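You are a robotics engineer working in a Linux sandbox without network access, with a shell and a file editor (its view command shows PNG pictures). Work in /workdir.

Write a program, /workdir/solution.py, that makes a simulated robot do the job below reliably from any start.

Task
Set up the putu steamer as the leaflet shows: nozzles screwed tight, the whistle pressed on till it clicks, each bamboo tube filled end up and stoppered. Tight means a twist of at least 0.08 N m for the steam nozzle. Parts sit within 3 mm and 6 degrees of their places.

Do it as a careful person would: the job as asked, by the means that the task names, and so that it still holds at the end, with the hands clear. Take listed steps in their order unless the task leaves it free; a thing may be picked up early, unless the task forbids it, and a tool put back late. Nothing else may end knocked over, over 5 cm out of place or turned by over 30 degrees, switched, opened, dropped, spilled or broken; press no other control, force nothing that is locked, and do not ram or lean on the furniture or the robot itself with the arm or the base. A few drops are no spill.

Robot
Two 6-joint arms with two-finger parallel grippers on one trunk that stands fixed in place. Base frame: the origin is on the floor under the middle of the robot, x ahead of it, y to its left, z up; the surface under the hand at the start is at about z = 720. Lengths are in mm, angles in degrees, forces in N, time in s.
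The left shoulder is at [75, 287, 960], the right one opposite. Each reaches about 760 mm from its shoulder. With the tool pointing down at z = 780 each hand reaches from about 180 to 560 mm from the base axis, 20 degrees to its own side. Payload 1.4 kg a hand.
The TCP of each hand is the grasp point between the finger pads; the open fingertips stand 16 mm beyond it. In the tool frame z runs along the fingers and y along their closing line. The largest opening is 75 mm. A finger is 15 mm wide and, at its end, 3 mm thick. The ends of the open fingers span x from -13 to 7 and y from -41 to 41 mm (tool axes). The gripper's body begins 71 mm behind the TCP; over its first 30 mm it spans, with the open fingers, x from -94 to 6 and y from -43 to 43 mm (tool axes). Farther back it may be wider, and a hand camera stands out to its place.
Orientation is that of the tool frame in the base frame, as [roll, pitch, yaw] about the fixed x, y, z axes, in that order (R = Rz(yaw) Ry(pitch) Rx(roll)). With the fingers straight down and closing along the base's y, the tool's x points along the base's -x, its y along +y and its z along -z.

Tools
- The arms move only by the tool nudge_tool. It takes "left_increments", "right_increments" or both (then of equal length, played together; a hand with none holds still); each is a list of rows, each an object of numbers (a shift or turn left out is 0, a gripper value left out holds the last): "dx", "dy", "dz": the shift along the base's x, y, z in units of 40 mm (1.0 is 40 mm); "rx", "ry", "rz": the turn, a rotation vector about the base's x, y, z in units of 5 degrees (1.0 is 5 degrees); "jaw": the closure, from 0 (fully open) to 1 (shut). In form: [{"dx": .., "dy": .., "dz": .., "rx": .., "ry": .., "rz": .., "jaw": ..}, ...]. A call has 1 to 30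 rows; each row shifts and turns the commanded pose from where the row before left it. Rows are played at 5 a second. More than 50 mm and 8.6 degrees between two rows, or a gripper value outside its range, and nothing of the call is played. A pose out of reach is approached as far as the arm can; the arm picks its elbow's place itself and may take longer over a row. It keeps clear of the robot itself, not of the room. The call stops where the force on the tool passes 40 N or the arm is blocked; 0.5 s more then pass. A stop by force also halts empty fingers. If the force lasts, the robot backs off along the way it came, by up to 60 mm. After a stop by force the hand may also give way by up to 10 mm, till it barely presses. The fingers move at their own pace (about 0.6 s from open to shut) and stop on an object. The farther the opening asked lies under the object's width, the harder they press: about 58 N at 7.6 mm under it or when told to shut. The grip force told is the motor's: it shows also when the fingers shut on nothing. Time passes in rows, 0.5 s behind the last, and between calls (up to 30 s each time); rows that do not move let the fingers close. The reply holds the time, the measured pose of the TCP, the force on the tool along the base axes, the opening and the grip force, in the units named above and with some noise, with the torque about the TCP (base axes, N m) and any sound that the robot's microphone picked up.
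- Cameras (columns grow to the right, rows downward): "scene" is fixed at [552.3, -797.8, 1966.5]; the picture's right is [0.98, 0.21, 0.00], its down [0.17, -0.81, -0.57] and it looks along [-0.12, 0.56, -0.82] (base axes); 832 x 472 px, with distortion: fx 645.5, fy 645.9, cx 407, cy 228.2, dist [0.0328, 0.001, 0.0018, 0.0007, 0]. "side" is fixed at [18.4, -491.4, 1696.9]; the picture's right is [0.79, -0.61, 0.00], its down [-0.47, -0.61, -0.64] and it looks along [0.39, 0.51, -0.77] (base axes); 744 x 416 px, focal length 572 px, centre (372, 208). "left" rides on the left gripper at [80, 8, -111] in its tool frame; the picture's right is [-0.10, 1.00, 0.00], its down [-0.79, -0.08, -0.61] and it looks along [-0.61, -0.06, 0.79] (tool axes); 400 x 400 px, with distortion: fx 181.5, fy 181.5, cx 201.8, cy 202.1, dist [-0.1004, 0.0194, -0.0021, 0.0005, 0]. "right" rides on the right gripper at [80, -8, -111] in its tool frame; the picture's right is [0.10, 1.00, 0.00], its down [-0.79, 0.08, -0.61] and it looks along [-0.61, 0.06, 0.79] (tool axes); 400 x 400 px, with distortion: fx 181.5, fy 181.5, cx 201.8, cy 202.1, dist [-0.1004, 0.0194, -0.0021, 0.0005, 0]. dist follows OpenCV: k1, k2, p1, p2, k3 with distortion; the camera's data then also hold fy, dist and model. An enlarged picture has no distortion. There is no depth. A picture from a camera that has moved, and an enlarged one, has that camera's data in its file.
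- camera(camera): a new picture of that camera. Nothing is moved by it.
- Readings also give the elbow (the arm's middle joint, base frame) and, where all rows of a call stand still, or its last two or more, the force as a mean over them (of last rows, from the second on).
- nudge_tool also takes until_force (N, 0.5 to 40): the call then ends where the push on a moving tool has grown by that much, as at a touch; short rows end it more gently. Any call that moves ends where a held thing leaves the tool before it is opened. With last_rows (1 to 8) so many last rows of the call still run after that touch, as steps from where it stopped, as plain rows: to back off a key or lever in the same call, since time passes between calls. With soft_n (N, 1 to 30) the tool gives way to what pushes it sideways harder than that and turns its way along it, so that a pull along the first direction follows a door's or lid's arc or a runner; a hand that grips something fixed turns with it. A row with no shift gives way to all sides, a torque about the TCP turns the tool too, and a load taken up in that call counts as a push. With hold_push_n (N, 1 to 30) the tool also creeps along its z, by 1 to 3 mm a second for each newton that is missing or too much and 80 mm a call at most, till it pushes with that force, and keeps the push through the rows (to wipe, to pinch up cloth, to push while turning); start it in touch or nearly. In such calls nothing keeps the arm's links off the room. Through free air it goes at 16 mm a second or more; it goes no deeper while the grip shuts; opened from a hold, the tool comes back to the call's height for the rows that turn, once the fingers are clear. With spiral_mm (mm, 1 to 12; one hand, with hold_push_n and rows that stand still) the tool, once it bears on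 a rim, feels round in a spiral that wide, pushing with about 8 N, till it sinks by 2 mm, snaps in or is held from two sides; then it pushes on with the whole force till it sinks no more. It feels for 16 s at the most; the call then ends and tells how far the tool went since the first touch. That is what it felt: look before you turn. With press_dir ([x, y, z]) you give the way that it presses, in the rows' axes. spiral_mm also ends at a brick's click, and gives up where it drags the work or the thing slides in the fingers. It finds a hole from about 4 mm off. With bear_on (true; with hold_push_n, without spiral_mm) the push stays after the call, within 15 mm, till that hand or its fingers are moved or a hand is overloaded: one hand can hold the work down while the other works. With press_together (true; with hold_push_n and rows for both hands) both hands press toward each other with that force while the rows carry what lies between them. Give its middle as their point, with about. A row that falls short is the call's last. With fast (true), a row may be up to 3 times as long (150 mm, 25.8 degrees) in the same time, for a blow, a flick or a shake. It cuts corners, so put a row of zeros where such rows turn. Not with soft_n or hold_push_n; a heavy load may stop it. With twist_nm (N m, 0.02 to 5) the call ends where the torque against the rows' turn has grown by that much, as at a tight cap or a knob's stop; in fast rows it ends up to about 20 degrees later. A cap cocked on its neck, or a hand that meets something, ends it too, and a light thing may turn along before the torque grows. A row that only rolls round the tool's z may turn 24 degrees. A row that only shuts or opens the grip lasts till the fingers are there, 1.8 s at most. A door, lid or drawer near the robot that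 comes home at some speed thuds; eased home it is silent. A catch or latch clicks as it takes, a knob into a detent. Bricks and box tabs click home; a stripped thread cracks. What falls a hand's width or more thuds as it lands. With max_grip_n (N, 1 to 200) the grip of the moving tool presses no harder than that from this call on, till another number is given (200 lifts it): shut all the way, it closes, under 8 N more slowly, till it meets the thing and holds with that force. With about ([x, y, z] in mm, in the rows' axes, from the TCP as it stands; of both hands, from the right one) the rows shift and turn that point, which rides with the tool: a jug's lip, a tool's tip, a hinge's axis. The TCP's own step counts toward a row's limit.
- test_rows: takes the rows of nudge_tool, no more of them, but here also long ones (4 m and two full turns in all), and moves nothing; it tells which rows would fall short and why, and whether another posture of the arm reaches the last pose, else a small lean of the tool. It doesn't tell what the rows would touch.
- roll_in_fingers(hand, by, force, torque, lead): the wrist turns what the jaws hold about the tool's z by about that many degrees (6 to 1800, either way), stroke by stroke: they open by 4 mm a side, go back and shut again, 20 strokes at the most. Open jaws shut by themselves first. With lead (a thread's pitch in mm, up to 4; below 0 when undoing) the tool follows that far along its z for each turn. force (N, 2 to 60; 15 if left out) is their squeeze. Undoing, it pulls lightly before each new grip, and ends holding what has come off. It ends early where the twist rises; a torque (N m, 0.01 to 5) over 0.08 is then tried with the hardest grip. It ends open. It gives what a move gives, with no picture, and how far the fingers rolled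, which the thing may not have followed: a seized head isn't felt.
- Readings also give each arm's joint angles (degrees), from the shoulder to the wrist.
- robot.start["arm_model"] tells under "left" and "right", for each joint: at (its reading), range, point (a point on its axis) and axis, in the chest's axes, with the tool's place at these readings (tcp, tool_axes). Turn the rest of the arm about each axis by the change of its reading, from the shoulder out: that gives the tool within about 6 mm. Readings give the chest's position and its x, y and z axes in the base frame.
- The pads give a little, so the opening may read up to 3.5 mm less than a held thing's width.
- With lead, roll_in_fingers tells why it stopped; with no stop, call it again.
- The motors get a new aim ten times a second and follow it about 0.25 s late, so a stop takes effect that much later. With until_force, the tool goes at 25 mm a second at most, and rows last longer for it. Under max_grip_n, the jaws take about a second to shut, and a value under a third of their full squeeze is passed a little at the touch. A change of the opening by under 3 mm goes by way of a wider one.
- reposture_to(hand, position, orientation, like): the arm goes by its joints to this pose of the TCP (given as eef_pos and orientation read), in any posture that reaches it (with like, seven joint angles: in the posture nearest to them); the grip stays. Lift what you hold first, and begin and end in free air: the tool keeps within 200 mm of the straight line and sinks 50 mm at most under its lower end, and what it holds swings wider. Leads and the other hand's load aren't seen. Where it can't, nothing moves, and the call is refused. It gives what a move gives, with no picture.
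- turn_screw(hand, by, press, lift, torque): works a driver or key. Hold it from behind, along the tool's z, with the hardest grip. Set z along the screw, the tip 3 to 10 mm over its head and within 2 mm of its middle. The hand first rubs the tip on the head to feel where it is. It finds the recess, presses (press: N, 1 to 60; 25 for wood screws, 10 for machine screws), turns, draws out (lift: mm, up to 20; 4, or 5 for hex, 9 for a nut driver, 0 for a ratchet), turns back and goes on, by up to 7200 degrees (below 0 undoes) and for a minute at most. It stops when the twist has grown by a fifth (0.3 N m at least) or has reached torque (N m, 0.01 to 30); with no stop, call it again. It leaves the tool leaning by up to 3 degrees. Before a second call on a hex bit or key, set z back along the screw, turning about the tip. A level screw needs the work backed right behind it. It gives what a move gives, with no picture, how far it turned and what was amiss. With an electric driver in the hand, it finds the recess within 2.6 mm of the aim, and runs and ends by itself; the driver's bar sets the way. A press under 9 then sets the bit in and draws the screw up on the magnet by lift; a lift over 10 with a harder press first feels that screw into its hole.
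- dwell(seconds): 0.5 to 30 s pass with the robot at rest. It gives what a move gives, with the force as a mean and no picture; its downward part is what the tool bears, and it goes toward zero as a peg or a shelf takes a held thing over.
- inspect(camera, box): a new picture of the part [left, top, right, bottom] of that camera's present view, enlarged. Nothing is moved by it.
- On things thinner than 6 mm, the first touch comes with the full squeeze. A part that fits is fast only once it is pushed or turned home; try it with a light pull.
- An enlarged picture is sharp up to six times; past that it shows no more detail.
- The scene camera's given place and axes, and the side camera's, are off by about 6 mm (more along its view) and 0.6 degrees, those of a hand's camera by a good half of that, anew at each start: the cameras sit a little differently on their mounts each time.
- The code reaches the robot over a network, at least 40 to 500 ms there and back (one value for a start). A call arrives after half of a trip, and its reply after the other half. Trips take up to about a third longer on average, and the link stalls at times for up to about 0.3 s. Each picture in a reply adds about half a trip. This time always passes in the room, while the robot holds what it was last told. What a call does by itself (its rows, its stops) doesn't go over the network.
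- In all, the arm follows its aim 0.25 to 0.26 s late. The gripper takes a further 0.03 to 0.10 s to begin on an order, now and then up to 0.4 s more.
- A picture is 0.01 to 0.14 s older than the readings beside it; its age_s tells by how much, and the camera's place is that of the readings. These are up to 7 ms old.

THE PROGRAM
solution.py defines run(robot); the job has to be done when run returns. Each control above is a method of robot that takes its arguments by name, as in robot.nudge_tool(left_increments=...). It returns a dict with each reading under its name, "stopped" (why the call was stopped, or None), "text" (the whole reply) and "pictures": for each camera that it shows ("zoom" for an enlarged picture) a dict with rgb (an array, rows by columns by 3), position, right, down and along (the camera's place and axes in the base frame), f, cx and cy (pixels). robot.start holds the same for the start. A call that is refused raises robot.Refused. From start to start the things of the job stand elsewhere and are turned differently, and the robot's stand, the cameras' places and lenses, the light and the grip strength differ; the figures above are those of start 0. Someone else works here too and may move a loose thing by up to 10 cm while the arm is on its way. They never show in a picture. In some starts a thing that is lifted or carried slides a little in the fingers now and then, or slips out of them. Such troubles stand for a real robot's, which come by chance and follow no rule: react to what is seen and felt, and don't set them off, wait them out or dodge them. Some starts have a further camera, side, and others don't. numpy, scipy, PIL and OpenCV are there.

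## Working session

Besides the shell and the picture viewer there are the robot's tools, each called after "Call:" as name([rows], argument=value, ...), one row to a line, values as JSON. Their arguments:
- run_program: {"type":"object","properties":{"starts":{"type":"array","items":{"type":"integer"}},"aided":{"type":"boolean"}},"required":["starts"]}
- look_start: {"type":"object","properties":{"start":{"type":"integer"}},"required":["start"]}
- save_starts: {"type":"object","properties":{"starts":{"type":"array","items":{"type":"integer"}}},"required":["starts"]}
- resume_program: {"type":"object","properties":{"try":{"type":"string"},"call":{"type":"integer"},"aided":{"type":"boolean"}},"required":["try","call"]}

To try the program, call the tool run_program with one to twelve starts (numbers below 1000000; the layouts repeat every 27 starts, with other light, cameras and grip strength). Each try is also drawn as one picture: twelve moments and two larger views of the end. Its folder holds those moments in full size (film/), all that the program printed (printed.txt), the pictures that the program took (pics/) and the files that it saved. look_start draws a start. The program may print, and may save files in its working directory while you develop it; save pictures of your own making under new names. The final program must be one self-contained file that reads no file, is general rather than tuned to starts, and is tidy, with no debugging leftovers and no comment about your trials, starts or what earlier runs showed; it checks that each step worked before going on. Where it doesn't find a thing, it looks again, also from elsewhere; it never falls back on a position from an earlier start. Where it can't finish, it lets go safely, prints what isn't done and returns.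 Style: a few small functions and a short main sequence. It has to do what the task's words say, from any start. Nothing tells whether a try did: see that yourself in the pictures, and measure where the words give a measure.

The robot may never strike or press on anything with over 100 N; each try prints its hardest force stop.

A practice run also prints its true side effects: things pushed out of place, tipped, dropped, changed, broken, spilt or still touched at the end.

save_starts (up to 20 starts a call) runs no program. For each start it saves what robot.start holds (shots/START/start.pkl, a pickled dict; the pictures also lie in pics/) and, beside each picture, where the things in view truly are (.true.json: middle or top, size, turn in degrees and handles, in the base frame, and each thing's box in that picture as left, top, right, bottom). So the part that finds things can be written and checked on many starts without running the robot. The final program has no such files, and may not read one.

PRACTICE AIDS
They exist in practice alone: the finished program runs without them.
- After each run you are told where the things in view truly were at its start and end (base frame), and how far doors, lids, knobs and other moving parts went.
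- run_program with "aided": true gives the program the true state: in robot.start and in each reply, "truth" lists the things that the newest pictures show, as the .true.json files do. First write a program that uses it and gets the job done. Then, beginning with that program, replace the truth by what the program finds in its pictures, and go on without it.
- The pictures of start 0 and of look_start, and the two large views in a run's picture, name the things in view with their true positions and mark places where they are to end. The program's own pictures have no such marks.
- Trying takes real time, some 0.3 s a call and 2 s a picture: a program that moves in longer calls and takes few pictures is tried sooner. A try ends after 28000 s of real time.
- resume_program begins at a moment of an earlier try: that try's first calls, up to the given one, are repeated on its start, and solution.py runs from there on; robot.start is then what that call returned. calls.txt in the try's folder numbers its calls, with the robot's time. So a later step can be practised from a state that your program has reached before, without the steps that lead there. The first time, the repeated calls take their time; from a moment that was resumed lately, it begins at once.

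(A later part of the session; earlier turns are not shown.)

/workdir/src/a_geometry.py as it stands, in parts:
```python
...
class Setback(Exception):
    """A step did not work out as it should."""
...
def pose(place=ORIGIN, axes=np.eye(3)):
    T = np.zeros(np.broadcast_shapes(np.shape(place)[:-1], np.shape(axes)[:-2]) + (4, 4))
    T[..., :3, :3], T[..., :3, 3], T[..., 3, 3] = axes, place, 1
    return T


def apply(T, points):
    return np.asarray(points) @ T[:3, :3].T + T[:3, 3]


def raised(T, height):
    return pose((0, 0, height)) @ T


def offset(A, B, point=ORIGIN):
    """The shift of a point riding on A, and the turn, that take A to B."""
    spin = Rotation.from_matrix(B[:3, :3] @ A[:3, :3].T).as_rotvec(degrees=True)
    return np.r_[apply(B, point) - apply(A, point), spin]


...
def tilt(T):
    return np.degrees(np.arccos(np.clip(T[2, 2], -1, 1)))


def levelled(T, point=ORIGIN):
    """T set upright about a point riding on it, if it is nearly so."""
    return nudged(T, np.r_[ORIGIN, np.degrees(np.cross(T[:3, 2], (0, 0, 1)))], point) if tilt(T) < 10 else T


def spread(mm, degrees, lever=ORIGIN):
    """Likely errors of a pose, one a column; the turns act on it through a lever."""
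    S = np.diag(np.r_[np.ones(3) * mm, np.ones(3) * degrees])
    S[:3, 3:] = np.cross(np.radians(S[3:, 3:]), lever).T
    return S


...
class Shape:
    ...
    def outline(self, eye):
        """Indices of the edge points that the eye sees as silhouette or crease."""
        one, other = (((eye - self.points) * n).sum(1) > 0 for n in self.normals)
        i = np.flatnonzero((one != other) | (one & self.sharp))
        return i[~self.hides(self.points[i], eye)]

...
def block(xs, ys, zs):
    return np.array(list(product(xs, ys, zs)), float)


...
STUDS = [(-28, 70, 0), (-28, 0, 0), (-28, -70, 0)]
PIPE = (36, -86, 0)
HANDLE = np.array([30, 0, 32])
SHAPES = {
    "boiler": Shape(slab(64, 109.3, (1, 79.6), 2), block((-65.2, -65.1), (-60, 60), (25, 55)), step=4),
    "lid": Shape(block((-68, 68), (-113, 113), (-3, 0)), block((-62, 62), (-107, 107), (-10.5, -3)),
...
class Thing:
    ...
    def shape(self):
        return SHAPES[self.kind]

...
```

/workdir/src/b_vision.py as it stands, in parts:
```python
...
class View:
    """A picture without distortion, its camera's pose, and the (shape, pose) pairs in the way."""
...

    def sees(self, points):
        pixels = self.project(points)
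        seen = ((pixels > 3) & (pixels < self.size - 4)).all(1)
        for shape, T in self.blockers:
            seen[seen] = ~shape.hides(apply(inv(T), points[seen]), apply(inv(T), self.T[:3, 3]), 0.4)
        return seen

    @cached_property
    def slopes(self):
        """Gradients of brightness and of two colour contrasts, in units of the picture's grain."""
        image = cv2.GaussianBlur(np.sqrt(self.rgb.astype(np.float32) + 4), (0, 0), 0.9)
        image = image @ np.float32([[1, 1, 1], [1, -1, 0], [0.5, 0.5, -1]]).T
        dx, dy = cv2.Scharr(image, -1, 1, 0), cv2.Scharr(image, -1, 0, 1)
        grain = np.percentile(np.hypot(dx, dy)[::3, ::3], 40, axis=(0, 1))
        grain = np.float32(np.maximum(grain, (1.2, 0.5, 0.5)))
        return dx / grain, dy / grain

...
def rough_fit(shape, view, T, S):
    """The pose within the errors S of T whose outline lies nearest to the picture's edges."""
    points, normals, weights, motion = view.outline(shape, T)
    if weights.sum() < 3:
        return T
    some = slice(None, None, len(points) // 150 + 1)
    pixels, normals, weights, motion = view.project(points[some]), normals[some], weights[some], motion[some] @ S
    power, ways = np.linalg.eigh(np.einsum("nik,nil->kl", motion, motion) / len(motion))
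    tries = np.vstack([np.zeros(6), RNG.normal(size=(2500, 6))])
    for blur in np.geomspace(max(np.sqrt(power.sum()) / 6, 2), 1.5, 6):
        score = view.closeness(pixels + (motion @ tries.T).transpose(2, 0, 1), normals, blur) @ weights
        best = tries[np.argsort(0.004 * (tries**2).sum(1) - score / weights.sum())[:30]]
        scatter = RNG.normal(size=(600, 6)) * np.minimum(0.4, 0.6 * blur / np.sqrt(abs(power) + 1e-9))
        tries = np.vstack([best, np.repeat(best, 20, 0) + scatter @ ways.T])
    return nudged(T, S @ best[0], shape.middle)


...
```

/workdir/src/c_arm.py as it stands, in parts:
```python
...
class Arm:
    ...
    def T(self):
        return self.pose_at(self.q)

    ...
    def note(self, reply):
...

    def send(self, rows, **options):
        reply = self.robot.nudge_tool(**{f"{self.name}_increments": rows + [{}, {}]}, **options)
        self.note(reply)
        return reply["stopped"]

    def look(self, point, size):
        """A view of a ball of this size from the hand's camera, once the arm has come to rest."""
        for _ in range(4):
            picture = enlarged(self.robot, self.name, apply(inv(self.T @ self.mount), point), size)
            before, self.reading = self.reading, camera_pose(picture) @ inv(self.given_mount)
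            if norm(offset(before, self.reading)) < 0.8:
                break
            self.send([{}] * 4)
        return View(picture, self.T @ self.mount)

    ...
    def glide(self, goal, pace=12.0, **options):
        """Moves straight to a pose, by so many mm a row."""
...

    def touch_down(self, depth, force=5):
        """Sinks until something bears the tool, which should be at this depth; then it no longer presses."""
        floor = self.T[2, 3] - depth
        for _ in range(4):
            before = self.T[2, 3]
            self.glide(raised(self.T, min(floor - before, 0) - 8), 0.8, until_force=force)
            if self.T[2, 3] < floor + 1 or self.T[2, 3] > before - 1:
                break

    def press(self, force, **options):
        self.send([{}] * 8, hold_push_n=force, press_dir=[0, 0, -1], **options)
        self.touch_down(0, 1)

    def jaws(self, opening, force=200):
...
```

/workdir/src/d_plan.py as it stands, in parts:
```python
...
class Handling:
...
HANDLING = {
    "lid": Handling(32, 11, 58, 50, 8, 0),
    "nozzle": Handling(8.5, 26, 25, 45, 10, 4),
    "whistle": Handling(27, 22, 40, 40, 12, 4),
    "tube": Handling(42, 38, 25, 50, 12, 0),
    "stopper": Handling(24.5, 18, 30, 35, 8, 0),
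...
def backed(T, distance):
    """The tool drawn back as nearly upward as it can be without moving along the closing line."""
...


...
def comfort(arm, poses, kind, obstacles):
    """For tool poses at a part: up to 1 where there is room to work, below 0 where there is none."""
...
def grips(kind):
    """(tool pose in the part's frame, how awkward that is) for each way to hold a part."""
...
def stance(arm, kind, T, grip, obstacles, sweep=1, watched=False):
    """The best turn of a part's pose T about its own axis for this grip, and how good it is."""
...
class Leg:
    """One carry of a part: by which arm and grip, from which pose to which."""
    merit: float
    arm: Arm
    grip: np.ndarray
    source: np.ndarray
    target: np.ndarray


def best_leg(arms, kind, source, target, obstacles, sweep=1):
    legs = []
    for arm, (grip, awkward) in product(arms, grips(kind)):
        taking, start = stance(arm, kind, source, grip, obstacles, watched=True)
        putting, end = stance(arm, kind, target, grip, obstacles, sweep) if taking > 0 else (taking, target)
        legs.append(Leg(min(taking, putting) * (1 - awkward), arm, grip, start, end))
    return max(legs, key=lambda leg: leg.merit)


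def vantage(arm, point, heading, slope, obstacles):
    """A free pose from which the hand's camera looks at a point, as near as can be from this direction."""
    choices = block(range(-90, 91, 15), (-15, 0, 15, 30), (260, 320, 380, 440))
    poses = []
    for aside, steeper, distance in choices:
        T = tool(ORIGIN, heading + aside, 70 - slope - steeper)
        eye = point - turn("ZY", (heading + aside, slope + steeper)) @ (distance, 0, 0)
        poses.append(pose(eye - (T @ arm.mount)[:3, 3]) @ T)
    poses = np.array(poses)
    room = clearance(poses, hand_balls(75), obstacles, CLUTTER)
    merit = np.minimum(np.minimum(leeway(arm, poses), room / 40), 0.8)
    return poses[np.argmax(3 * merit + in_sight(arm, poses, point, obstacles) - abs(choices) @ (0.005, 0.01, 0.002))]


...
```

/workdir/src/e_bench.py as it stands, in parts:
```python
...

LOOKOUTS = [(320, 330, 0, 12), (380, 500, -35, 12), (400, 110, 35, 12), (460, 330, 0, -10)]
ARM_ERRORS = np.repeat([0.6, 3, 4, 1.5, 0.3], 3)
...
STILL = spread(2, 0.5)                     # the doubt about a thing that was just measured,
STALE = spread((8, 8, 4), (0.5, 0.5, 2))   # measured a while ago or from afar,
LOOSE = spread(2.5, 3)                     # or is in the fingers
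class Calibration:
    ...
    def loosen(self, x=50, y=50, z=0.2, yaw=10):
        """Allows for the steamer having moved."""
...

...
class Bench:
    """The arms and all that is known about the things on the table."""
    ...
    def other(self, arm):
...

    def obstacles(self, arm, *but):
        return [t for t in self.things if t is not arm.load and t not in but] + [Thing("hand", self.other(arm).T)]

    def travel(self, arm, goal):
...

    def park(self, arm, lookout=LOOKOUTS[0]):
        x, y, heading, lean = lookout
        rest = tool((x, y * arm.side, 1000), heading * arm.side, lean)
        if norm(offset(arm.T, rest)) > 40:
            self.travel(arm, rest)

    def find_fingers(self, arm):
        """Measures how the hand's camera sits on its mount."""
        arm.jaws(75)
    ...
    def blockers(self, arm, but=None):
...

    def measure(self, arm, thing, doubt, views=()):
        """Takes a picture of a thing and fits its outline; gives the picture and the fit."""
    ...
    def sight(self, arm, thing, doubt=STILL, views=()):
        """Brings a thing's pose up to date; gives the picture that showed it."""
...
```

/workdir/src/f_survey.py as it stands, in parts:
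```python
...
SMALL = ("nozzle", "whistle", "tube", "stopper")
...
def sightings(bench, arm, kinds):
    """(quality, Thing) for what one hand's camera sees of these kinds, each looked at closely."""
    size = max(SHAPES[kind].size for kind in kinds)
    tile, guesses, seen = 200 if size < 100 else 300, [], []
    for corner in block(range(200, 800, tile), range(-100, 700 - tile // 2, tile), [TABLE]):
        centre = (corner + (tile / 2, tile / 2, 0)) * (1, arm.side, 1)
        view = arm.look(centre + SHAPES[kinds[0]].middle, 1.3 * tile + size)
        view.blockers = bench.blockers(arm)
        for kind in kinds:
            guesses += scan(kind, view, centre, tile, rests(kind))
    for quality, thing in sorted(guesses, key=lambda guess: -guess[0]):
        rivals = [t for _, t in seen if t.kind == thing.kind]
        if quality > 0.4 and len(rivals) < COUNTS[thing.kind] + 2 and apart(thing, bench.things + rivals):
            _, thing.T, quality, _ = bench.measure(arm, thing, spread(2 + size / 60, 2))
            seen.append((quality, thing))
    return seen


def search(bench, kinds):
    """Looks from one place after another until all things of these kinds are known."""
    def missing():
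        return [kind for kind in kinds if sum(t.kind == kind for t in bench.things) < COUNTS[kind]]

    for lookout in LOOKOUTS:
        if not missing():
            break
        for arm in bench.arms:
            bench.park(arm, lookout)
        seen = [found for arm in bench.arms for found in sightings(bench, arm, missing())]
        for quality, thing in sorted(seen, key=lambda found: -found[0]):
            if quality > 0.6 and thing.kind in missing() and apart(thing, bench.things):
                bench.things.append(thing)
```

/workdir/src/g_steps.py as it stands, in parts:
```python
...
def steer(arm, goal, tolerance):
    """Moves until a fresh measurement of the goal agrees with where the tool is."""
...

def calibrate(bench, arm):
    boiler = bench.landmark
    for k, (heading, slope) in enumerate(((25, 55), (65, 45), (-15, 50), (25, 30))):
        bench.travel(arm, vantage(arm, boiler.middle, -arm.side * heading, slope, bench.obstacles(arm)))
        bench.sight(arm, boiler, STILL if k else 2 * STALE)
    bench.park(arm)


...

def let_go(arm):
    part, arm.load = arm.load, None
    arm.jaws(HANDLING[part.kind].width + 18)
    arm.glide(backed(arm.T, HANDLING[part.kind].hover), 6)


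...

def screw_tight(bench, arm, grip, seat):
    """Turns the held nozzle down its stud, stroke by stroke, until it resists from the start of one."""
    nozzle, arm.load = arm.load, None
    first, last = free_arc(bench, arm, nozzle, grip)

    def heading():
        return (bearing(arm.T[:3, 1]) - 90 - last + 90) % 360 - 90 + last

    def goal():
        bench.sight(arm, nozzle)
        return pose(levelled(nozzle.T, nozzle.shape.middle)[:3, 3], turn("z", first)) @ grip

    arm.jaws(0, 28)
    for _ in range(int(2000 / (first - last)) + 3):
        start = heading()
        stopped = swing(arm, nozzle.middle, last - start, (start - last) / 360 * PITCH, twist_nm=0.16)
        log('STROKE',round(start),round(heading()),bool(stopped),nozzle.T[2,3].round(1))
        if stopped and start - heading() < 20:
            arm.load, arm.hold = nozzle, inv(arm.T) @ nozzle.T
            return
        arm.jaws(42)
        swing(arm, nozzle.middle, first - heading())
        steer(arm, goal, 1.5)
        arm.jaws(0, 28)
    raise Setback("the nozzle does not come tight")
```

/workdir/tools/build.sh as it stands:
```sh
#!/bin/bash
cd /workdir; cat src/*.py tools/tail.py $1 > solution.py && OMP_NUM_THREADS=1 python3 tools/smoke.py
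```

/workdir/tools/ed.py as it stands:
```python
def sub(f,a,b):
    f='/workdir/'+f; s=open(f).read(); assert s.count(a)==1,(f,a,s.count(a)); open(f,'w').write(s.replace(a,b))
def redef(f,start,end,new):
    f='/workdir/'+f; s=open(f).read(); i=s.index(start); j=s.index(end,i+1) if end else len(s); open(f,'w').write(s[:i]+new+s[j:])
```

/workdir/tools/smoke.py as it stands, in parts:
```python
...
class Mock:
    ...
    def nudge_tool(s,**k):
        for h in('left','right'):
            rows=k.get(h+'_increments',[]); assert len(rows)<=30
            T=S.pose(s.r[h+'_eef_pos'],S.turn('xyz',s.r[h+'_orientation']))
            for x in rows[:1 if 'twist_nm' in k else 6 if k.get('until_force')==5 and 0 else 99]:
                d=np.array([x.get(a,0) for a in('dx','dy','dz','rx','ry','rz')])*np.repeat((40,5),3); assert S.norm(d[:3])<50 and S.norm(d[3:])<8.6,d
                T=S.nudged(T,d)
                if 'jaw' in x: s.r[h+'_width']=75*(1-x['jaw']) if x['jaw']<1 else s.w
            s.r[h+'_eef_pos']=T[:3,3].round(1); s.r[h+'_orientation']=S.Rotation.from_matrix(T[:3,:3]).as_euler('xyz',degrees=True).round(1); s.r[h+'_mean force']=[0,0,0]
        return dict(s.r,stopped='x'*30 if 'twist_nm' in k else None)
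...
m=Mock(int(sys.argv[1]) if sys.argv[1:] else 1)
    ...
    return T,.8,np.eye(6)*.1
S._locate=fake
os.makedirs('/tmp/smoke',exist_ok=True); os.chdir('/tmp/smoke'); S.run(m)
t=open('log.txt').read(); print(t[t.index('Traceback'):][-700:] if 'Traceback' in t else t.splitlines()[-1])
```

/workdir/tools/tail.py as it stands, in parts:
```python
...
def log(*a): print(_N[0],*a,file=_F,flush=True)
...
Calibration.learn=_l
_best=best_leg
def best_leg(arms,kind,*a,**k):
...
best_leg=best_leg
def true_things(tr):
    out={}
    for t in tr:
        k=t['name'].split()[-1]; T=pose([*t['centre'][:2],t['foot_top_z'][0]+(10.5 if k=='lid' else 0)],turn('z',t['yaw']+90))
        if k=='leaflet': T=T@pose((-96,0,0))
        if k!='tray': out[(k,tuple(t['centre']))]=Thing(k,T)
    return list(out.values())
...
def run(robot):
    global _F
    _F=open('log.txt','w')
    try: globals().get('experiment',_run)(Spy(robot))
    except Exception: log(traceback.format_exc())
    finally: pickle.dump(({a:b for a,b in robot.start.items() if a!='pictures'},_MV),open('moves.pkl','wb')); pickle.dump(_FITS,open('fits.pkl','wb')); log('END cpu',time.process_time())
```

View /workdir/v/a.png

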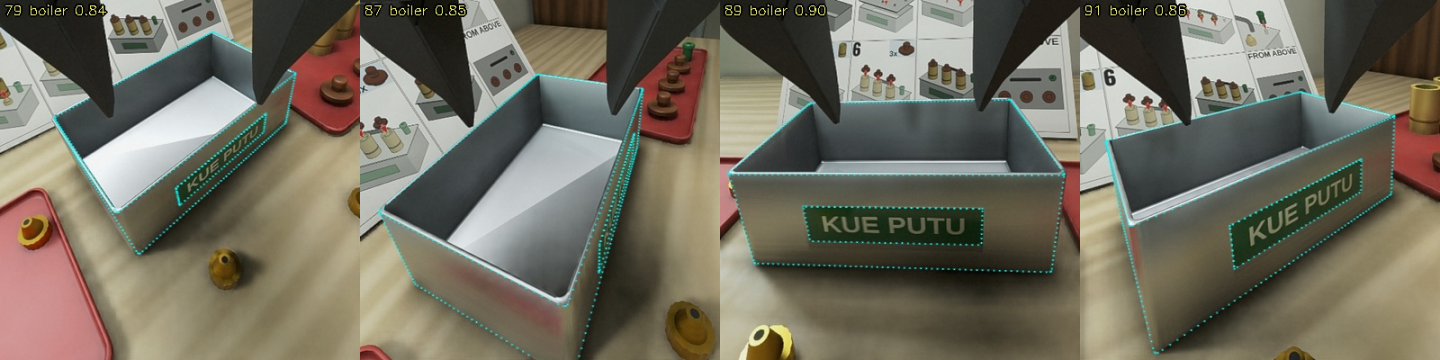

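```bash
cd /workdir/tools && python3 - <<'E'
from ed import *
sub('src/b_vision.py','''    @cached_property
    def slopes(self):''','''    def shows(self, shape, T):
        """Whether most of a body's outline is in sight."""
        i = shape.outline(apply(inv(T), self.T[:3, 3]))
        return self.sees(apply(T, shape.points[i])).sum() > 0.6 * len(i)

    @cached_property
    def slopes(self):''')
sub('src/b_vision.py','''    points, normals, weights, motion = view.outline(shape, T)
    if weights.sum() < 6:
        return 0.0, T
''','''    if not view.shows(shape, T):
        return 0.0, T
    points, normals, weights, motion = view.outline(shape, T)
''')
sub('src/c_arm.py','if norm(offset(before, self.reading)) < 0.8:','if norm(offset(before, self.reading) / np.repeat((2.5, 0.4), 3)) < 1:')
sub('src/c_arm.py','''        self.note(reply)
        return reply["stopped"]''','''        self.note(reply)
        if self.load and self.width < 6:
            raise Setback(f"the {self.load.kind} slipped out of the fingers")
        return reply["stopped"]''')
redef('src/c_arm.py','    def touch_down','    def press','''    def touch_down(self, depth):
        """Sinks until something bears the tool, which should be at this depth; then it no longer presses."""
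        floor = self.T[2, 3] - depth
        for force in (5, 6, 8, 10):
            before = self.T[2, 3]
            self.glide(raised(self.T, min(floor - before, 0) - 8), 0.8, until_force=force)
            if self.T[2, 3] < floor + 1 or (self.T[2, 3] > before - 1 and force > 5):
                break

''')
sub('src/e_bench.py','LOOKOUTS = [(320, 330, 0, 12), (380, 500, -35, 12), (400, 110, 35, 12), (460, 330, 0, -10)]','LOOKOUTS = [(320, 330, 0, 15), (380, 300, -25, 40), (380, 500, -35, 15), (400, 110, 35, 15), (480, 330, 0, -10)]')
sub('src/e_bench.py','''            self.travel(arm, rest)
''','''            self.travel(arm, rest)
        if arm.width > 10:
            arm.jaws(3)
''')
sub('src/e_bench.py','''    def obstacles(self''','''    def loose(self, *kinds):
        return [t for t in self.things if t.kind in (kinds or HANDLING) and t not in self.steamer]

    def obstacles(self''')
s=open('/workdir/src/e_bench.py').read().rstrip('\n')+'''

    def recheck(self, arm, part):
        """Measures a loose part again if the hand's camera can see its place; forgets it if it has gone."""
        if View(self.robot.start["pictures"][arm.name], arm.T @ arm.mount,
                self.blockers(arm, part)).shows(part.shape, part.T):
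            try:
                self.sight(arm, part, STALE)
            except Setback:
                self.things.remove(part)


'''
open('/workdir/src/e_bench.py','w').write(s)
sub('src/f_survey.py','''            _, thing.T, quality, _ = bench.measure(arm, thing, spread(2 + size / 60, 2))
            seen.append((quality, thing))''','''            view, thing.T, quality, _ = bench.measure(arm, thing, spread((8, 8, 5), 2))
            seen.append((quality * view.shows(thing.shape, thing.T), thing))''')
sub('src/f_survey.py','def search(bench, kinds):','def search(bench, kinds, lookouts=LOOKOUTS):')
sub('src/f_survey.py','for lookout in LOOKOUTS:','for lookout in lookouts:')
s=open('/workdir/src/f_survey.py').read()+'''def review(bench):
    """Looks over the loose parts, and searches for all that are not where they were."""
    for arm in bench.arms:
        bench.park(arm)
    for part in bench.loose():
        bench.recheck(bench.arms[int(part.T[1, 3] < 0)], part)
    search(bench, ["lid"])
    search(bench, SMALL)


def get_bearings(bench):
    """Finds the boiler and the leaflet, and lets each arm learn its errors from views of the boiler."""
    for arm in bench.arms:
        bench.park(arm)
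        bench.find_fingers(arm)
    search(bench, ["boiler"])
    if bench.things[-1].kind != "boiler":
        raise Setback("the boiler is not to be seen")
    boiler = bench.landmark = bench.things[-1]
    bench.steamer.append(boiler)
    for arm in bench.arms:
        for heading, slope in ((25, 55), (65, 45), (-15, 50), (25, 30)):
            bench.travel(arm, vantage(arm, boiler.middle, -arm.side * heading, slope, bench.obstacles(arm)))
            bench.sight(arm, boiler, STILL if bench.calibration.count[arm] else 2 * STALE)
        bench.park(arm)
        bench.sight(arm, boiler, STALE)
    search(bench, ["leaflet"], LOOKOUTS[1:])


'''
open('/workdir/src/f_survey.py','w').write(s)
sub('src/d_plan.py','''    arm: Arm
    grip''','''    part: Thing
    arm: Arm
    grip''')
redef('src/d_plan.py','def best_leg','def vantage','''def best_leg(arms, part, target, things, sweep=1):
    legs, obstacles = [], [t for t in things if t is not part]
    for arm, (grip, awkward) in product(arms, grips(part.kind)):
        taking, start = stance(arm, part.kind, part.T, grip, obstacles, watched=True)
        putting, end = stance(arm, part.kind, target, grip, obstacles, sweep) if taking > 0 else (taking, target)
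        legs.append(Leg(min(taking, putting) * (1 - awkward), part, arm, grip, start, end))
    return max(legs, key=lambda leg: leg.merit)


''')
redef('src/g_steps.py','def calibrate','def let_go','''def grasp(bench, leg):
    arm, part, handling = leg.arm, leg.part, HANDLING[leg.part.kind]

    def goal():
        bench.sight(arm, part)
        return backed(levelled(part.T, part.shape.middle) @ leg.grip, distance)

    part.T = leg.source
    bench.park(bench.other(arm))
    arm.jaws(handling.width + 18)
    bench.travel(arm, backed(part.T @ leg.grip, handling.hover + 15))
    bench.sight(arm, part, STALE)
    for neighbour in bench.loose():
        if 0 < norm(neighbour.middle - part.middle) < 120:
            bench.recheck(arm, neighbour)
    for distance, tolerance in ((handling.hover, 3), (6, 2), (0, 0.8)):
        if comfort(arm, (part.T @ leg.grip)[None], part.kind, bench.obstacles(arm, part)) < -0.3:
            raise Setback(f"there is no room to take the {part.kind} this way")
        steer(arm, goal, tolerance)
    arm.jaws(0, handling.force)
    if abs(arm.width - handling.width + 1) > 4:
        raise Setback(f"the fingers did not close on the {part.kind}")
    arm.load, arm.hold, arm.heard = part, inv(arm.T) @ part.T, ""


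def carry(bench, arm, target):
    """Lifts the held part and brings it above a pose."""
    arm.glide(raised(arm.T, 25), 6)
    bench.sight(arm, arm.load, LOOSE)
    bench.travel(arm, raised(target, 45) @ inv(arm.hold))


def put_on(bench, arm, host, seat):
    """Slides the held part onto its host, where its pose is to be seat."""
    part, handling = arm.load, HANDLING[arm.load.kind]

    def goal(height=0, doubt=STILL):
        view = bench.sight(arm, part, LOOSE)
        if part.kind != "lid":
            bench.sight(arm, host, doubt, [view])
        return raised(levelled(host.T @ seat), height) @ inv(arm.hold)

    arm.glide(goal(35, STALE), 5, until_force=15)
    for farther in (0, 1, -1, 2):
        aside = pose(farther * np.cross(arm.T[:3, 1], (0, 0, 1)))
        steer(arm, lambda: aside @ goal(handling.entry + 3.5), 0.6)
        arm.touch_down(handling.entry + 3.5 - handling.slips_to)
        height = -offset(arm.T, goal(), arm.hold[:3, 3])[2]
        if height < (handling.slips_to + handling.entry) / 2:
            return
        log('MISSED',offset(arm.T, goal(), arm.hold[:3, 3]))
        arm.glide(raised(arm.T, handling.entry + 3.5 - height), 3)
    raise Setback(f"the {part.kind} does not slide on")


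def set_down(bench, arm, target):
    bench.travel(arm, raised(target, 20) @ inv(arm.hold))
    arm.touch_down(20)
    let_go(arm)


''')
sub('src/g_steps.py','def screw_tight(bench, arm, grip, seat):','def screw_tight(bench, arm, grip):')
sub('src/g_steps.py','start - heading() < 20:','start - heading() < 25 and resisted:')
sub('src/g_steps.py','''            return
        arm.jaws(42)''','''            return
        resisted = stopped
        arm.jaws(42)''')
sub('src/g_steps.py','''    arm.jaws(0, 28)
    for _''','''    resisted = False
    for _''')
sub('src/g_steps.py','''        arm.jaws(0, 28)
''','''        arm.jaws(0, HANDLING["nozzle"].force)
''')
sub('src/d_plan.py','Handling(8.5, 26, 25,','Handling(8.5, 26, 28,')
sub('src/d_plan.py','Handling(27, 22, 40, 40, 12, 4)','Handling(27, 22, 40, 40, 12, 0)')
s=open('/workdir/src/g_steps.py').read().rstrip('\n')+'''


def press_home(arm):
    """Presses the held whistle down, harder each time, until it is heard to snap on."""
    for force in (10, 20, 30):
        if "snap" in arm.heard or "click" in arm.heard:
            return
        arm.press(force)


'''
open('/workdir/src/g_steps.py','w').write(s)
open('/workdir/src/h_main.py','w').write('''# ---------------------------------------------------------------- the job

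def free_spots(bench, part):
    """Upright poses on the bare table in front of the boiler."""
    spots = apply(bench.steamer[0].T, block((-130, -180, -230), (-70, 0, 70), [0]))
    return [pose(spot) for spot in spots
            if all(norm(t.middle - spot) > 60 for t in bench.loose() if t is not part)]


def plan(bench, kind, target):
    """The best carry of a loose part to the target; one out of reach for that is first stood elsewhere."""
    parts, sweep = bench.loose(kind), 11 if kind == "nozzle" else 1
    parts = [part for part in parts if norm(offset(part.T, target)[:2]) < 25] or parts
    if not parts:
        raise Setback(f"no {kind} is to be seen")
    direct = max((best_leg(bench.arms, part, target, bench.things, sweep) for part in parts),
                 key=lambda leg: leg.merit * (1 + leg.source[1, 3] / 2000))
    if direct.merit > 0.3:
        return direct
    detours = [(direct.merit, direct)]
    for part in parts if kind != "lid" else []:
        others = [t for t in bench.things if t is not part]
        for spot in free_spots(bench, part):
            first = best_leg(bench.arms, part, spot, others)
            second = best_leg(bench.arms, Thing(kind, spot), target, others, sweep)
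            detours.append((0.8 * min(first.merit, second.merit), first))
    merit, leg = max(detours, key=lambda detour: detour[0])
    if merit <= 0:
        raise Setback(f"the {kind} cannot be reached")
    return leg


def is_on(part, target, above):
    """Whether a part stands upright at a pose, or at most so far above it."""
    miss = offset(target, part.T)
    return norm(miss[:2]) < 3 and miss[2] < above and tilt(inv(target) @ part.T) < (2 if part.kind == "lid" else 5)


def mount(bench, host, leg):
    """Takes a part, puts it on its host, fastens it, lets go and looks at the result."""
    arm, part, seat = leg.arm, leg.part, inv(host.T) @ leg.target
    grasp(bench, leg)
    if part.kind not in ("nozzle", "whistle") or not is_on(part, host.T @ seat, 7):
        carry(bench, arm, host.T @ seat)
        put_on(bench, arm, host, seat)
    if part.kind == "nozzle":
        screw_tight(bench, arm, leg.grip)
    elif part.kind == "whistle":
        press_home(arm)
    let_go(arm)
    if part.kind == "lid":
        bench.travel(arm, vantage(arm, host.middle, -arm.side * 25, 30, bench.obstacles(arm)))
    bench.calibration.loosen(3, 3, 0.1, 1)
    bench.sight(arm, host, STALE)
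    bench.sight(arm, part, LOOSE)
    log('AFTER',part.kind,offset(host.T @ seat,part.T),(arm.T@arm.mount)[:3,2])
    if not is_on(part, host.T @ seat, 2.5):
        raise Setback(f"the {part.kind} does not sit in its place")


def recover(bench, leg):
    """Frees the hand after a setback: a held part is left on its place or put back where it was."""
    arm, part = leg.arm, leg.part
    if arm.load and arm.width < 6:
        arm.load = None
        bench.things.remove(part)
    if arm.load and not is_on(part, leg.target, 7):
        set_down(bench, arm, leg.source)
    else:
        arm.load = part
        let_go(arm)


def install(bench, kind, host, place):
    """Gets a part of this kind to a place on its host, trying again after setbacks."""
    for _ in range(8):
        review(bench)
        target = host.T @ pose(place)
        leg = plan(bench, kind, target)
        try:
            if norm(offset(leg.target, target)[:3]) > 1:
                grasp(bench, leg)
                carry(bench, leg.arm, leg.target)
                set_down(bench, leg.arm, leg.target)
            else:
                mount(bench, host, leg)
                bench.attach(leg.part)
                return leg.part
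        except Setback as setback:
            print(f"Trying again: {setback}.")
            recover(bench, leg)
    raise Setback(f"the {kind} could not be put on")


def run(robot):
    bench = Bench(robot)
    try:
        get_bearings(bench)
        lid = install(bench, "lid", bench.landmark, LID_SEAT)
        for stud in STUDS:
            install(bench, "nozzle", lid, stud)
        install(bench, "whistle", lid, PIPE)
        tubes = [install(bench, "tube", lid, stud) for stud in STUDS]
        for tube in tubes:
            install(bench, "stopper", tube, STOPPER_SEAT)
        print("The steamer is set up.")
    except Setback as setback:
        print(f"Not finished: {setback}.")
    for arm in bench.arms:
        bench.park(arm)
''')
sub('src/a_geometry.py','PIPE = (36, -86, 0)\n','PIPE = (36, -86, 0)\nLID_SEAT = (0, 0, 83)\nSTOPPER_SEAT = (0, 0, 56)\n')
sub('src/e_bench.py','''    def obstacles(self''','''    def attach(self, part):
        """Counts a part to the steamer. The lid hides the boiler, and takes its role as the landmark."""
        self.steamer.append(part)
        if part.kind == "lid":
            self.landmark = part
            self.calibration.state[:3] += LID_SEAT
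            self.calibration.loosen(2, 2, 1, 1)

    def obstacles(self''')
redef('tools/tail.py','_best=best_leg','def true_things','''_plan=plan
def plan(bench,kind,target):
    leg=_plan(bench,kind,target); log(f'PLAN {kind} {leg.arm.name} lean {180-tilt(leg.grip):.0f} merit {leg.merit:.2f}',leg.source[:3,3],leg.target[:3,3]); return leg
_print=print
def print(*a,**k):
    _print(*a,**k)
    if not k: log('PRINT',*a)
TR=[]
_s=sightings
def sightings(bench,arm,*a):
    seen=_s(bench,arm,*a)
    def err(t): return min([norm(t.middle-o.middle) for o in TR if o.kind==t.kind],default=-1)
    log('SEEN',arm.name[0],*[f"{t.kind[:2]}{q:.2f}({err(t):.0f})" if err(t)<(60 if t.kind=='boiler' else 20) else f"[{t.kind[:2]}{q:.2f}]" for q,t in seen if q>.45]); return seen
''')
sub('tools/tail.py',"    _F=open('log.txt','w')\n","    _F=open('log.txt','w'); TR[:]=true_things(robot.start.get('truth',[]))\n")
sub('tools/smoke.py','S._locate=fake\n','''S._locate=fake
def sightings(bench,arm,kinds,*a):
    return [(.9,t) for t in S.true_things(m.start['truth']) if t.kind in kinds]
S.sightings=sightings
''')
sub('tools/smoke.py',"else t.splitlines()[-1])","else [l for l in t.splitlines() if 'PRINT' in l or 'END' in l][-4:])")
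sub('tools/smoke.py',"6 if k.get('until_force')==5 and 0 else 99","len(rows)-12 if k.get('until_force')==5 else 0 if k.get('until_force')in(1,6,8,10) else 99")
E
cd .. && time tools/build.sh
```

```text
Trying again: the nozzle does not sit in its place.
Trying again: the nozzle does not sit in its place.
Trying again: the nozzle does not sit in its place.
Trying again: the nozzle does not sit in its place.
Trying again: the nozzle does not sit in its place.
Trying again: the nozzle does not sit in its place.
Trying again: the nozzle does not sit in its place.
Trying again: the nozzle does not sit in its place.
Not finished: the nozzle could not be put on.
['354 PRINT Trying again: the nozzle does not sit in its place.', '393 PRINT Trying again: the nozzle does not sit in its place.', '395 PRINT Not finished: the nozzle could not be put on.', '397 END cpu 7.061656485']
real	0m7.210s
user	0m6.626s
sys	0m0.513s
```

Call:
run_program(starts=[30,33,34,36], aided=true)

```text
start 30: the program ran to its end; ended at 1317 s after 851 calls; force stops 0; side effects: none; picture: runs/017_start30/film.png
truly, at the start (base frame, mm): putu boiler middle [564.0, 101.0, 760.0], turned -94.0 degrees; boiler lid middle [494.0, 470.0, 750.0], turned -102.0 degrees; bamboo tube middle [574.0, -99.0, 756.0], turned -95.0 degrees; wooden stopper middle [493.0, -68.0, 740.0], turned 47.0 degrees; bamboo tube middle [567.0, -177.0, 756.0], turned -95.0 degrees; wooden stopper middle [502.0, -174.0, 740.0], turned 132.0 degrees; bamboo tube middle [516.0, -330.0, 756.0], turned -68.0 degrees; wooden stopper middle [447.0, -448.0, 736.0], turned 151.0 degrees; steam nozzle middle [428.0, 150.0, 733.0], turned -147.0 degrees; steam nozzle middle [726.0, 345.0, 733.0],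 turned -87.0 degrees; steam nozzle middle [437.0, 90.0, 733.0], turned 169.0 degrees; steam whistle middle [572.0, -338.0, 742.0], turned 41.0 degrees; red putu tray middle [485.0, 426.0, 726.0], turned -102.0 degrees; red bamboo tray middle [530.0, -206.0, 726.0], turned -95.0 degrees
truly, at the end (base frame, mm): putu boiler middle [564.0, 102.0, 760.0], turned -94.0 degrees; boiler lid middle [566.0, 108.0, 821.0], turned -92.0 degrees; bamboo tube middle [574.0, -99.0, 756.0], turned -95.0 degrees; wooden stopper middle [493.0, -68.0, 740.0], turned 47.0 degrees; bamboo tube middle [567.0, -177.0, 756.0], turned -95.0 degrees; wooden stopper middle [502.0, -174.0, 740.0], turned 132.0 degrees; bamboo tube middle [516.0, -330.0, 756.0], turned -68.0 degrees; wooden stopper middle [447.0, -448.0, 736.0], turned 151.0 degrees; steam nozzle middle [428.0, 150.0, 733.0], turned -147.0 degrees; steam nozzle middle [726.0, 345.0, 733.0], turned -87.0 degrees; steam nozzle middle [437.0, 90.0, 733.0], turned 169.0 degrees; steam whistle middle [572.0, -338.0, 742.0], turned 41.0 degrees; red putu tray middle [485.0, 426.0, 726.0], turned -102.0 degrees; red bamboo tray middle [530.0, -206.0, 726.0], turned -95.0 degrees
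Trying again: the lid does not slide on.
Trying again: the lid does not slide on.
Trying again: the lid does not slide on.
Trying again: the lid does not slide on.
Trying again: the lid does not slide on.
Trying again: the lid is not where it was.
Not finished: no lid is to be seen.

start 33: the program ran to its end; ended at 1255 s after 1021 calls; force stops 0; side effects: none; picture: runs/017_start33/film.png
truly, at the start (base frame, mm): putu boiler middle [530.0, 97.0, 760.0], turned -88.0 degrees; boiler lid middle [444.0, 461.0, 750.0], turned -81.0 degrees; bamboo tube middle [538.0, -141.0, 756.0], turned 21.0 degrees; wooden stopper middle [454.0, -107.0, 740.0], turned 59.0 degrees; bamboo tube middle [521.0, -222.0, 756.0], turned -91.0 degrees; wooden stopper middle [441.0, -222.0, 740.0], turned -91.0 degrees; bamboo tube middle [521.0, -300.0, 756.0], turned -91.0 degrees; wooden stopper middle [626.0, -272.0, 736.0], turned -111.0 degrees; steam nozzle middle [413.0, 107.0, 733.0], turned 142.0 degrees; steam nozzle middle [676.0, 331.0, 733.0], turned 69.0 degrees; steam nozzle middle [399.0, 222.0, 733.0], turned 63.0 degrees; steam whistle middle [521.0, -365.0, 742.0], turned -124.0 degrees; red putu tray middle [451.0, 417.0, 726.0], turned -81.0 degrees; red bamboo tray middle [487.0, -254.0, 726.0], turned -91.0 degrees; steamer leaflet middle [757.0, 31.0, 853.0], turned -99.0 degrees
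truly, at the end (base frame, mm): putu boiler middle [531.0, 97.0, 760.0], turned -88.0 degrees; boiler lid middle [445.0, 460.0, 750.0], turned -78.0 degrees; bamboo tube middle [538.0, -141.0, 756.0], turned 21.0 degrees; wooden stopper middle [454.0, -107.0, 740.0], turned 59.0 degrees; bamboo tube middle [521.0, -222.0, 756.0], turned -91.0 degrees; wooden stopper middle [441.0, -222.0, 740.0], turned -91.0 degrees; bamboo tube middle [521.0, -300.0, 756.0], turned -91.0 degrees; wooden stopper middle [626.0, -272.0, 736.0], turned -111.0 degrees; steam nozzle middle [413.0, 107.0, 733.0], turned 142.0 degrees; steam nozzle middle [676.0, 331.0, 733.0], turned 69.0 degrees; steam nozzle middle [399.0, 222.0, 733.0], turned 63.0 degrees; steam whistle middle [521.0, -365.0, 742.0], turned -124.0 degrees; red putu tray middle [451.0, 417.0, 726.0], turned -81.0 degrees; red bamboo tray middle [487.0, -254.0, 726.0], turned -91.0 degrees
Trying again: the lid does not slide on.
Trying again: the lid does not slide on.
Trying again: the lid does not slide on.
Trying again: the lid does not slide on.
Trying again: the lid does not slide on.
Trying again: the lid does not slide on.
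Trying again: the lid does not slide on.
Trying again: the lid does not slide on.
Not finished: the lid could not be put on.

start 34: the program ran to its end; ended at 1679 s after 1156 calls; force stops 0; side effects: none; picture: runs/017_start34/film.png
truly, at the start (base frame, mm): putu boiler middle [563.0, -10.0, 760.0], turned -85.0 degrees; boiler lid middle [513.0, 351.0, 750.0], turned -87.0 degrees; bamboo tube middle [373.0, -160.0, 752.0], turned -25.0 degrees; wooden stopper middle [497.0, -206.0, 740.0], turned -90.0 degrees; bamboo tube middle [577.0, -284.0, 756.0], turned -90.0 degrees; wooden stopper middle [497.0, -284.0, 740.0], turned -90.0 degrees; bamboo tube middle [582.0, -348.0, 756.0], turned 159.0 degrees; wooden stopper middle [497.0, -362.0, 740.0], turned -90.0 degrees; steam nozzle middle [397.0, -98.0, 733.0], turned -84.0 degrees; steam nozzle middle [562.0, 158.0, 737.0], turned 158.0 degrees; steam nozzle middle [436.0, 40.0, 733.0], turned -52.0 degrees; steam whistle middle [490.0, -424.0, 742.0], turned 14.0 degrees; red putu tray middle [515.0, 306.0, 726.0], turned -87.0 degrees
truly, at the end (base frame, mm): putu boiler middle [563.0, -9.0, 760.0], turned -85.0 degrees; boiler lid middle [562.0, -9.0, 818.0], turned -85.0 degrees; bamboo tube middle [528.0, 59.0, 835.0], turned 9.0 degrees; wooden stopper middle [529.0, 60.0, 875.0], turned -64.0 degrees; bamboo tube middle [535.0, -12.0, 835.0], turned -55.0 degrees; wooden stopper middle [536.0, -13.0, 875.0], turned -55.0 degrees; bamboo tube middle [541.0, -82.0, 835.0], turned -166.0 degrees; wooden stopper middle [541.0, -82.0, 875.0], turned -56.0 degrees; steam nozzle middle [540.0, -82.0, 816.0], turned -27.0 degrees; steam nozzle middle [528.0,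 58.0, 816.0], turned 172.0 degrees; steam nozzle middle [534.0, -12.0, 816.0], turned -52.0 degrees; steam whistle middle [605.0, -92.0, 821.0], turned 47.0 degrees; red putu tray middle [518.0, 302.0, 726.0], turned -87.0 degrees; red bamboo tray middle [543.0, -316.0, 726.0], turned -90.0 degrees
Trying again: the lid does not slide on.
The steamer is set up.

start 36: the program ran to its end; ended at 525 s after 567 calls; force stops 0; side effects: none; picture: runs/017_start36/film.png
truly, at the start (base frame, mm): putu boiler middle [515.0, 148.0, 760.0], turned -90.0 degrees; boiler lid middle [508.0, 547.0, 750.0], turned -91.0 degrees; bamboo tube middle [527.0, -56.0, 756.0], turned -90.0 degrees; wooden stopper middle [457.0, -30.0, 740.0], turned -125.0 degrees; bamboo tube middle [527.0, -134.0, 756.0], turned -90.0 degrees; wooden stopper middle [461.0, -134.0, 740.0], turned 114.0 degrees; bamboo tube middle [518.0, -237.0, 756.0], turned -93.0 degrees; wooden stopper middle [433.0, -261.0, 740.0], turned -3.0 degrees; steam nozzle middle [285.0, 310.0, 733.0], turned -163.0 degrees; steam nozzle middle [419.0, 352.0, 738.0], turned -121.0 degrees; steam nozzle middle [408.0, 184.0, 733.0], turned 97.0 degrees; steam whistle middle [714.0, -155.0, 738.0], turned -44.0 degrees; red putu tray middle [507.0, 502.0, 726.0], turned -91.0 degrees; red bamboo tray middle [493.0, -166.0, 726.0], turned -90.0 degrees
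truly, at the end (base frame, mm): putu boiler middle [515.0, 148.0, 760.0], turned -90.0 degrees; boiler lid middle [516.0, 149.0, 818.0], turned -90.0 degrees; bamboo tube middle [527.0, -56.0, 756.0], turned -90.0 degrees; wooden stopper middle [457.0, -30.0, 740.0], turned -125.0 degrees; bamboo tube middle [527.0, -134.0, 756.0], turned -90.0 degrees; wooden stopper middle [461.0, -134.0, 740.0], turned 114.0 degrees; bamboo tube middle [518.0, -237.0, 756.0], turned -93.0 degrees; wooden stopper middle [433.0, -261.0, 740.0], turned -3.0 degrees; steam nozzle middle [285.0, 310.0, 733.0], turned -163.0 degrees; steam nozzle middle [473.0, 347.0, 737.0], turned -118.0 degrees; steam nozzle middle [408.0, 184.0, 733.0], turned 97.0 degrees; steam whistle middle [714.0, -155.0, 738.0], turned -44.0 degrees; red bamboo tray middle [493.0, -166.0, 726.0], turned -90.0 degrees; red putu tray middle [554.0, 504.0, 726.0], turned -88.0 degrees
Trying again: the fingers did not close on the nozzle.
Trying again: the nozzle slipped out of the fingers.
Trying again: the nozzle slipped out of the fingers.
Trying again: the fingers did not close on the nozzle.
Trying again: the nozzle slipped out of the fingers.
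Trying again: the nozzle slipped out of the fingers.
Trying again: the nozzle slipped out of the fingers.
Trying again: the nozzle slipped out of the fingers.
Not finished: the nozzle could not be put on.
```

```bash
cd /workdir && ls runs/017_start33; for s in 33 30; do L=runs/017_start$s/log.txt; grep learn $L | head -10 | sed -n '4,5p;10p' | cut -c1-150; grep PLAN $L | head -1; n=$(grep -m1 MISSED $L | cut -d' ' -f1); awk -v n=$n '$1>=n-5 && $1<=n' $L | cut -c1-175; grep MISSED $L | head -4; done
```

```text
calls.txt
film
film.png
fit
fits.pkl
log.txt
moves.pkl
pics
printed.txt
solution.py
37    learn 1.2 [532.4  96.5 720.    1.7] [-0.  -0.1 -0.3 -3.4  0.9 -0.5 -0.  -0.   0.1 -1.   0.3  0.4  0.1  0.2 -0. ]
39    learn 4.4 [532.2  96.3 720.    2.2] [ 0.   0.5 -0.4 -3.8  1.  -0.  -0.  -0.   0.3 -1.1 -0.   0.1 -0.1  0.2  0. ]
49    learn 8.5 [531.3  96.8 720.    2.1] [-0.   1.  -0.4 -1.7 -0.2 -2.5  0.5 -0.7 -0.3 -0.8 -0.3  0.3 -0.3 -0.2  0. ]
156 PLAN lid left lean 30 merit 0.79 [445.1 463.2 737.5] [532.2  98.6 797.6]
191  see lid q0.84 at[533.7  98.9 810.8] tilt0.5 d[-0.7  0.2  0.8 -0.4  1.1 -0.1] sd[0.3 0.3 0.6] ([535.0, 102.0, 826.0], -87.0, 0)
192   mv l n3 [-1.6 -0.5 -1.5  0.4 -0.4 -0.1] until=15 -> [568.2 107.8 834. ] F[ 0.7 -0.7  5.8] M[-0.14, 0.03, 0.0] w11.5 g53.7 t254 
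193   mv l n27 [  0.1  -0.  -19.5   0.    0.    0. ] until=5 -> [568.7 108.4 834.5] F[-1.7  1.4  1.7] M[-0.1, 0.02, 0.0] w11.5 g54.1 t256 {'stopped': 'row 4 (left hand): the f
194   mv l n28 [  0.1  -0.  -20.   -0.    0.   -0. ] until=6 -> [569.  108.2 834.4] F[-1.4  2.1  2. ] M[-0.15, 0.04, -0.02] w11.5 g54.5 t258 {'stopped': 'row 8 (left hand): th
195  see lid q0.84 at[534.6  98.4 811.8] tilt0.3 d[-0.3 -0.1  1.2 -0.5  1.2 -0.3] sd[0.3 0.3 0.5] ([536.0, 101.0, 826.0], -87.0, 0)
196  see lid q0.85 at[534.5  98.3 811.7] tilt0.3 d[-0.2 -0.1 -0.1 -0.   0.1  0. ] sd[0.3 0.3 0.6] ([536.0, 101.0, 826.0], -87.0, 0)
196 MISSED [ -2.4   0.3 -14.3   0.3  -0.1  -0.1]
196 MISSED [ -2.4   0.3 -14.3   0.3  -0.1  -0.1]
215 MISSED [ -2.9  -0.3 -14.4   0.5  -0.    0. ]
234 MISSED [ -2.   -0.8 -15.2   0.4  -0.9  -0. ]
253 MISSED [ -2.5   1.4 -11.8   0.2   2.5  -0.5]
37    learn 1.1 [566.4 102.6 720.   -3.7] [-0.   0.   0.1  0.9  1.6 -2.7 -0.  -0.   0.2  0.2  0.6 -0.6  0.1  0.2  0. ]
39    learn 7.6 [566.2 102.1 720.   -3.7] [ 0.   0.6 -0.1  0.5  1.6 -2.6 -0.  -0.   0.7  0.1  0.7 -0.8  0.1  0.1  0. ]
49    learn 9.2 [565.5 102.2 720.   -3.7] [-0.1  1.  -0.4 -4.  -0.8 -4.5  0.6 -0.1 -0.8 -0.  -0.2  0.1  0.   0.1  0.1]
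185 PLAN lid left lean 25 merit 0.74 [494.  473.7 737.9] [563.8 104.9 798.5]
211   mv l n3 [-0.9 -0.1 -1.7 -0.5  0.  -0.4] until=15 -> [595.5 105.7 847. ] F[ 0.2 -0.1  0.7] M[0.28, 0.09, -0.1] w11.6 g53.0 t234 
212  see lid q0.88 at[564.4 105.1 810.2] tilt1.2 d[0.2 0.3 0.5 0.9 0.5 0.3] sd[0.3 0.3 0.6] ([564.0, 104.0, 823.0], -93.0, 1)
213   mv l n27 [  0.2  -0.  -19.5  -0.    0.    0. ] until=5 -> [595.5 105.4 845.1] F[-1.8 -0.2  1. ] M[0.07, -0.07, -0.05] w11.6 g53.6 t235 {'stopped': 'row 4 (left hand): th
214   mv l n24 [  0.2  -0.  -17.3  -0.    0.    0. ] until=6 -> [595.2 104.6 845.1] F[-1.1  0.6  1.1] M[0.02, -0.12, 0.01] w11.4 g52.5 t237 {'stopped': 'row 7 (left hand): the
215  see lid q0.90 at[563.9 104.5 808.3] tilt2.1 d[0.1 0.1 0.6 1.3 0.4 0.6] sd[0.3 0.4 0.6] ([564.0, 104.0, 822.0], -93.0, 2)
216  see lid q0.89 at[563.9 104.5 808.4] tilt2.2 d[-0.1  0.   0.1  0.1 -0.  -0. ] sd[0.3 0.4 0.6] ([564.0, 104.0, 822.0], -93.0, 2)
216 MISSED [-0.   0.5 -9.9 -2.2 -0.4  0. ]
216 MISSED [-0.   0.5 -9.9 -2.2 -0.4  0. ]
235 MISSED [  0.8  -0.1 -10.   -2.3  -0.5  -0.2]
251 MISSED [ 0.7  2.4 -5.7 -0.2 -0.5  0.2]
268 MISSED [ 0.7 -0.3 -5.4 -0.3 -0.5  0.3]
```

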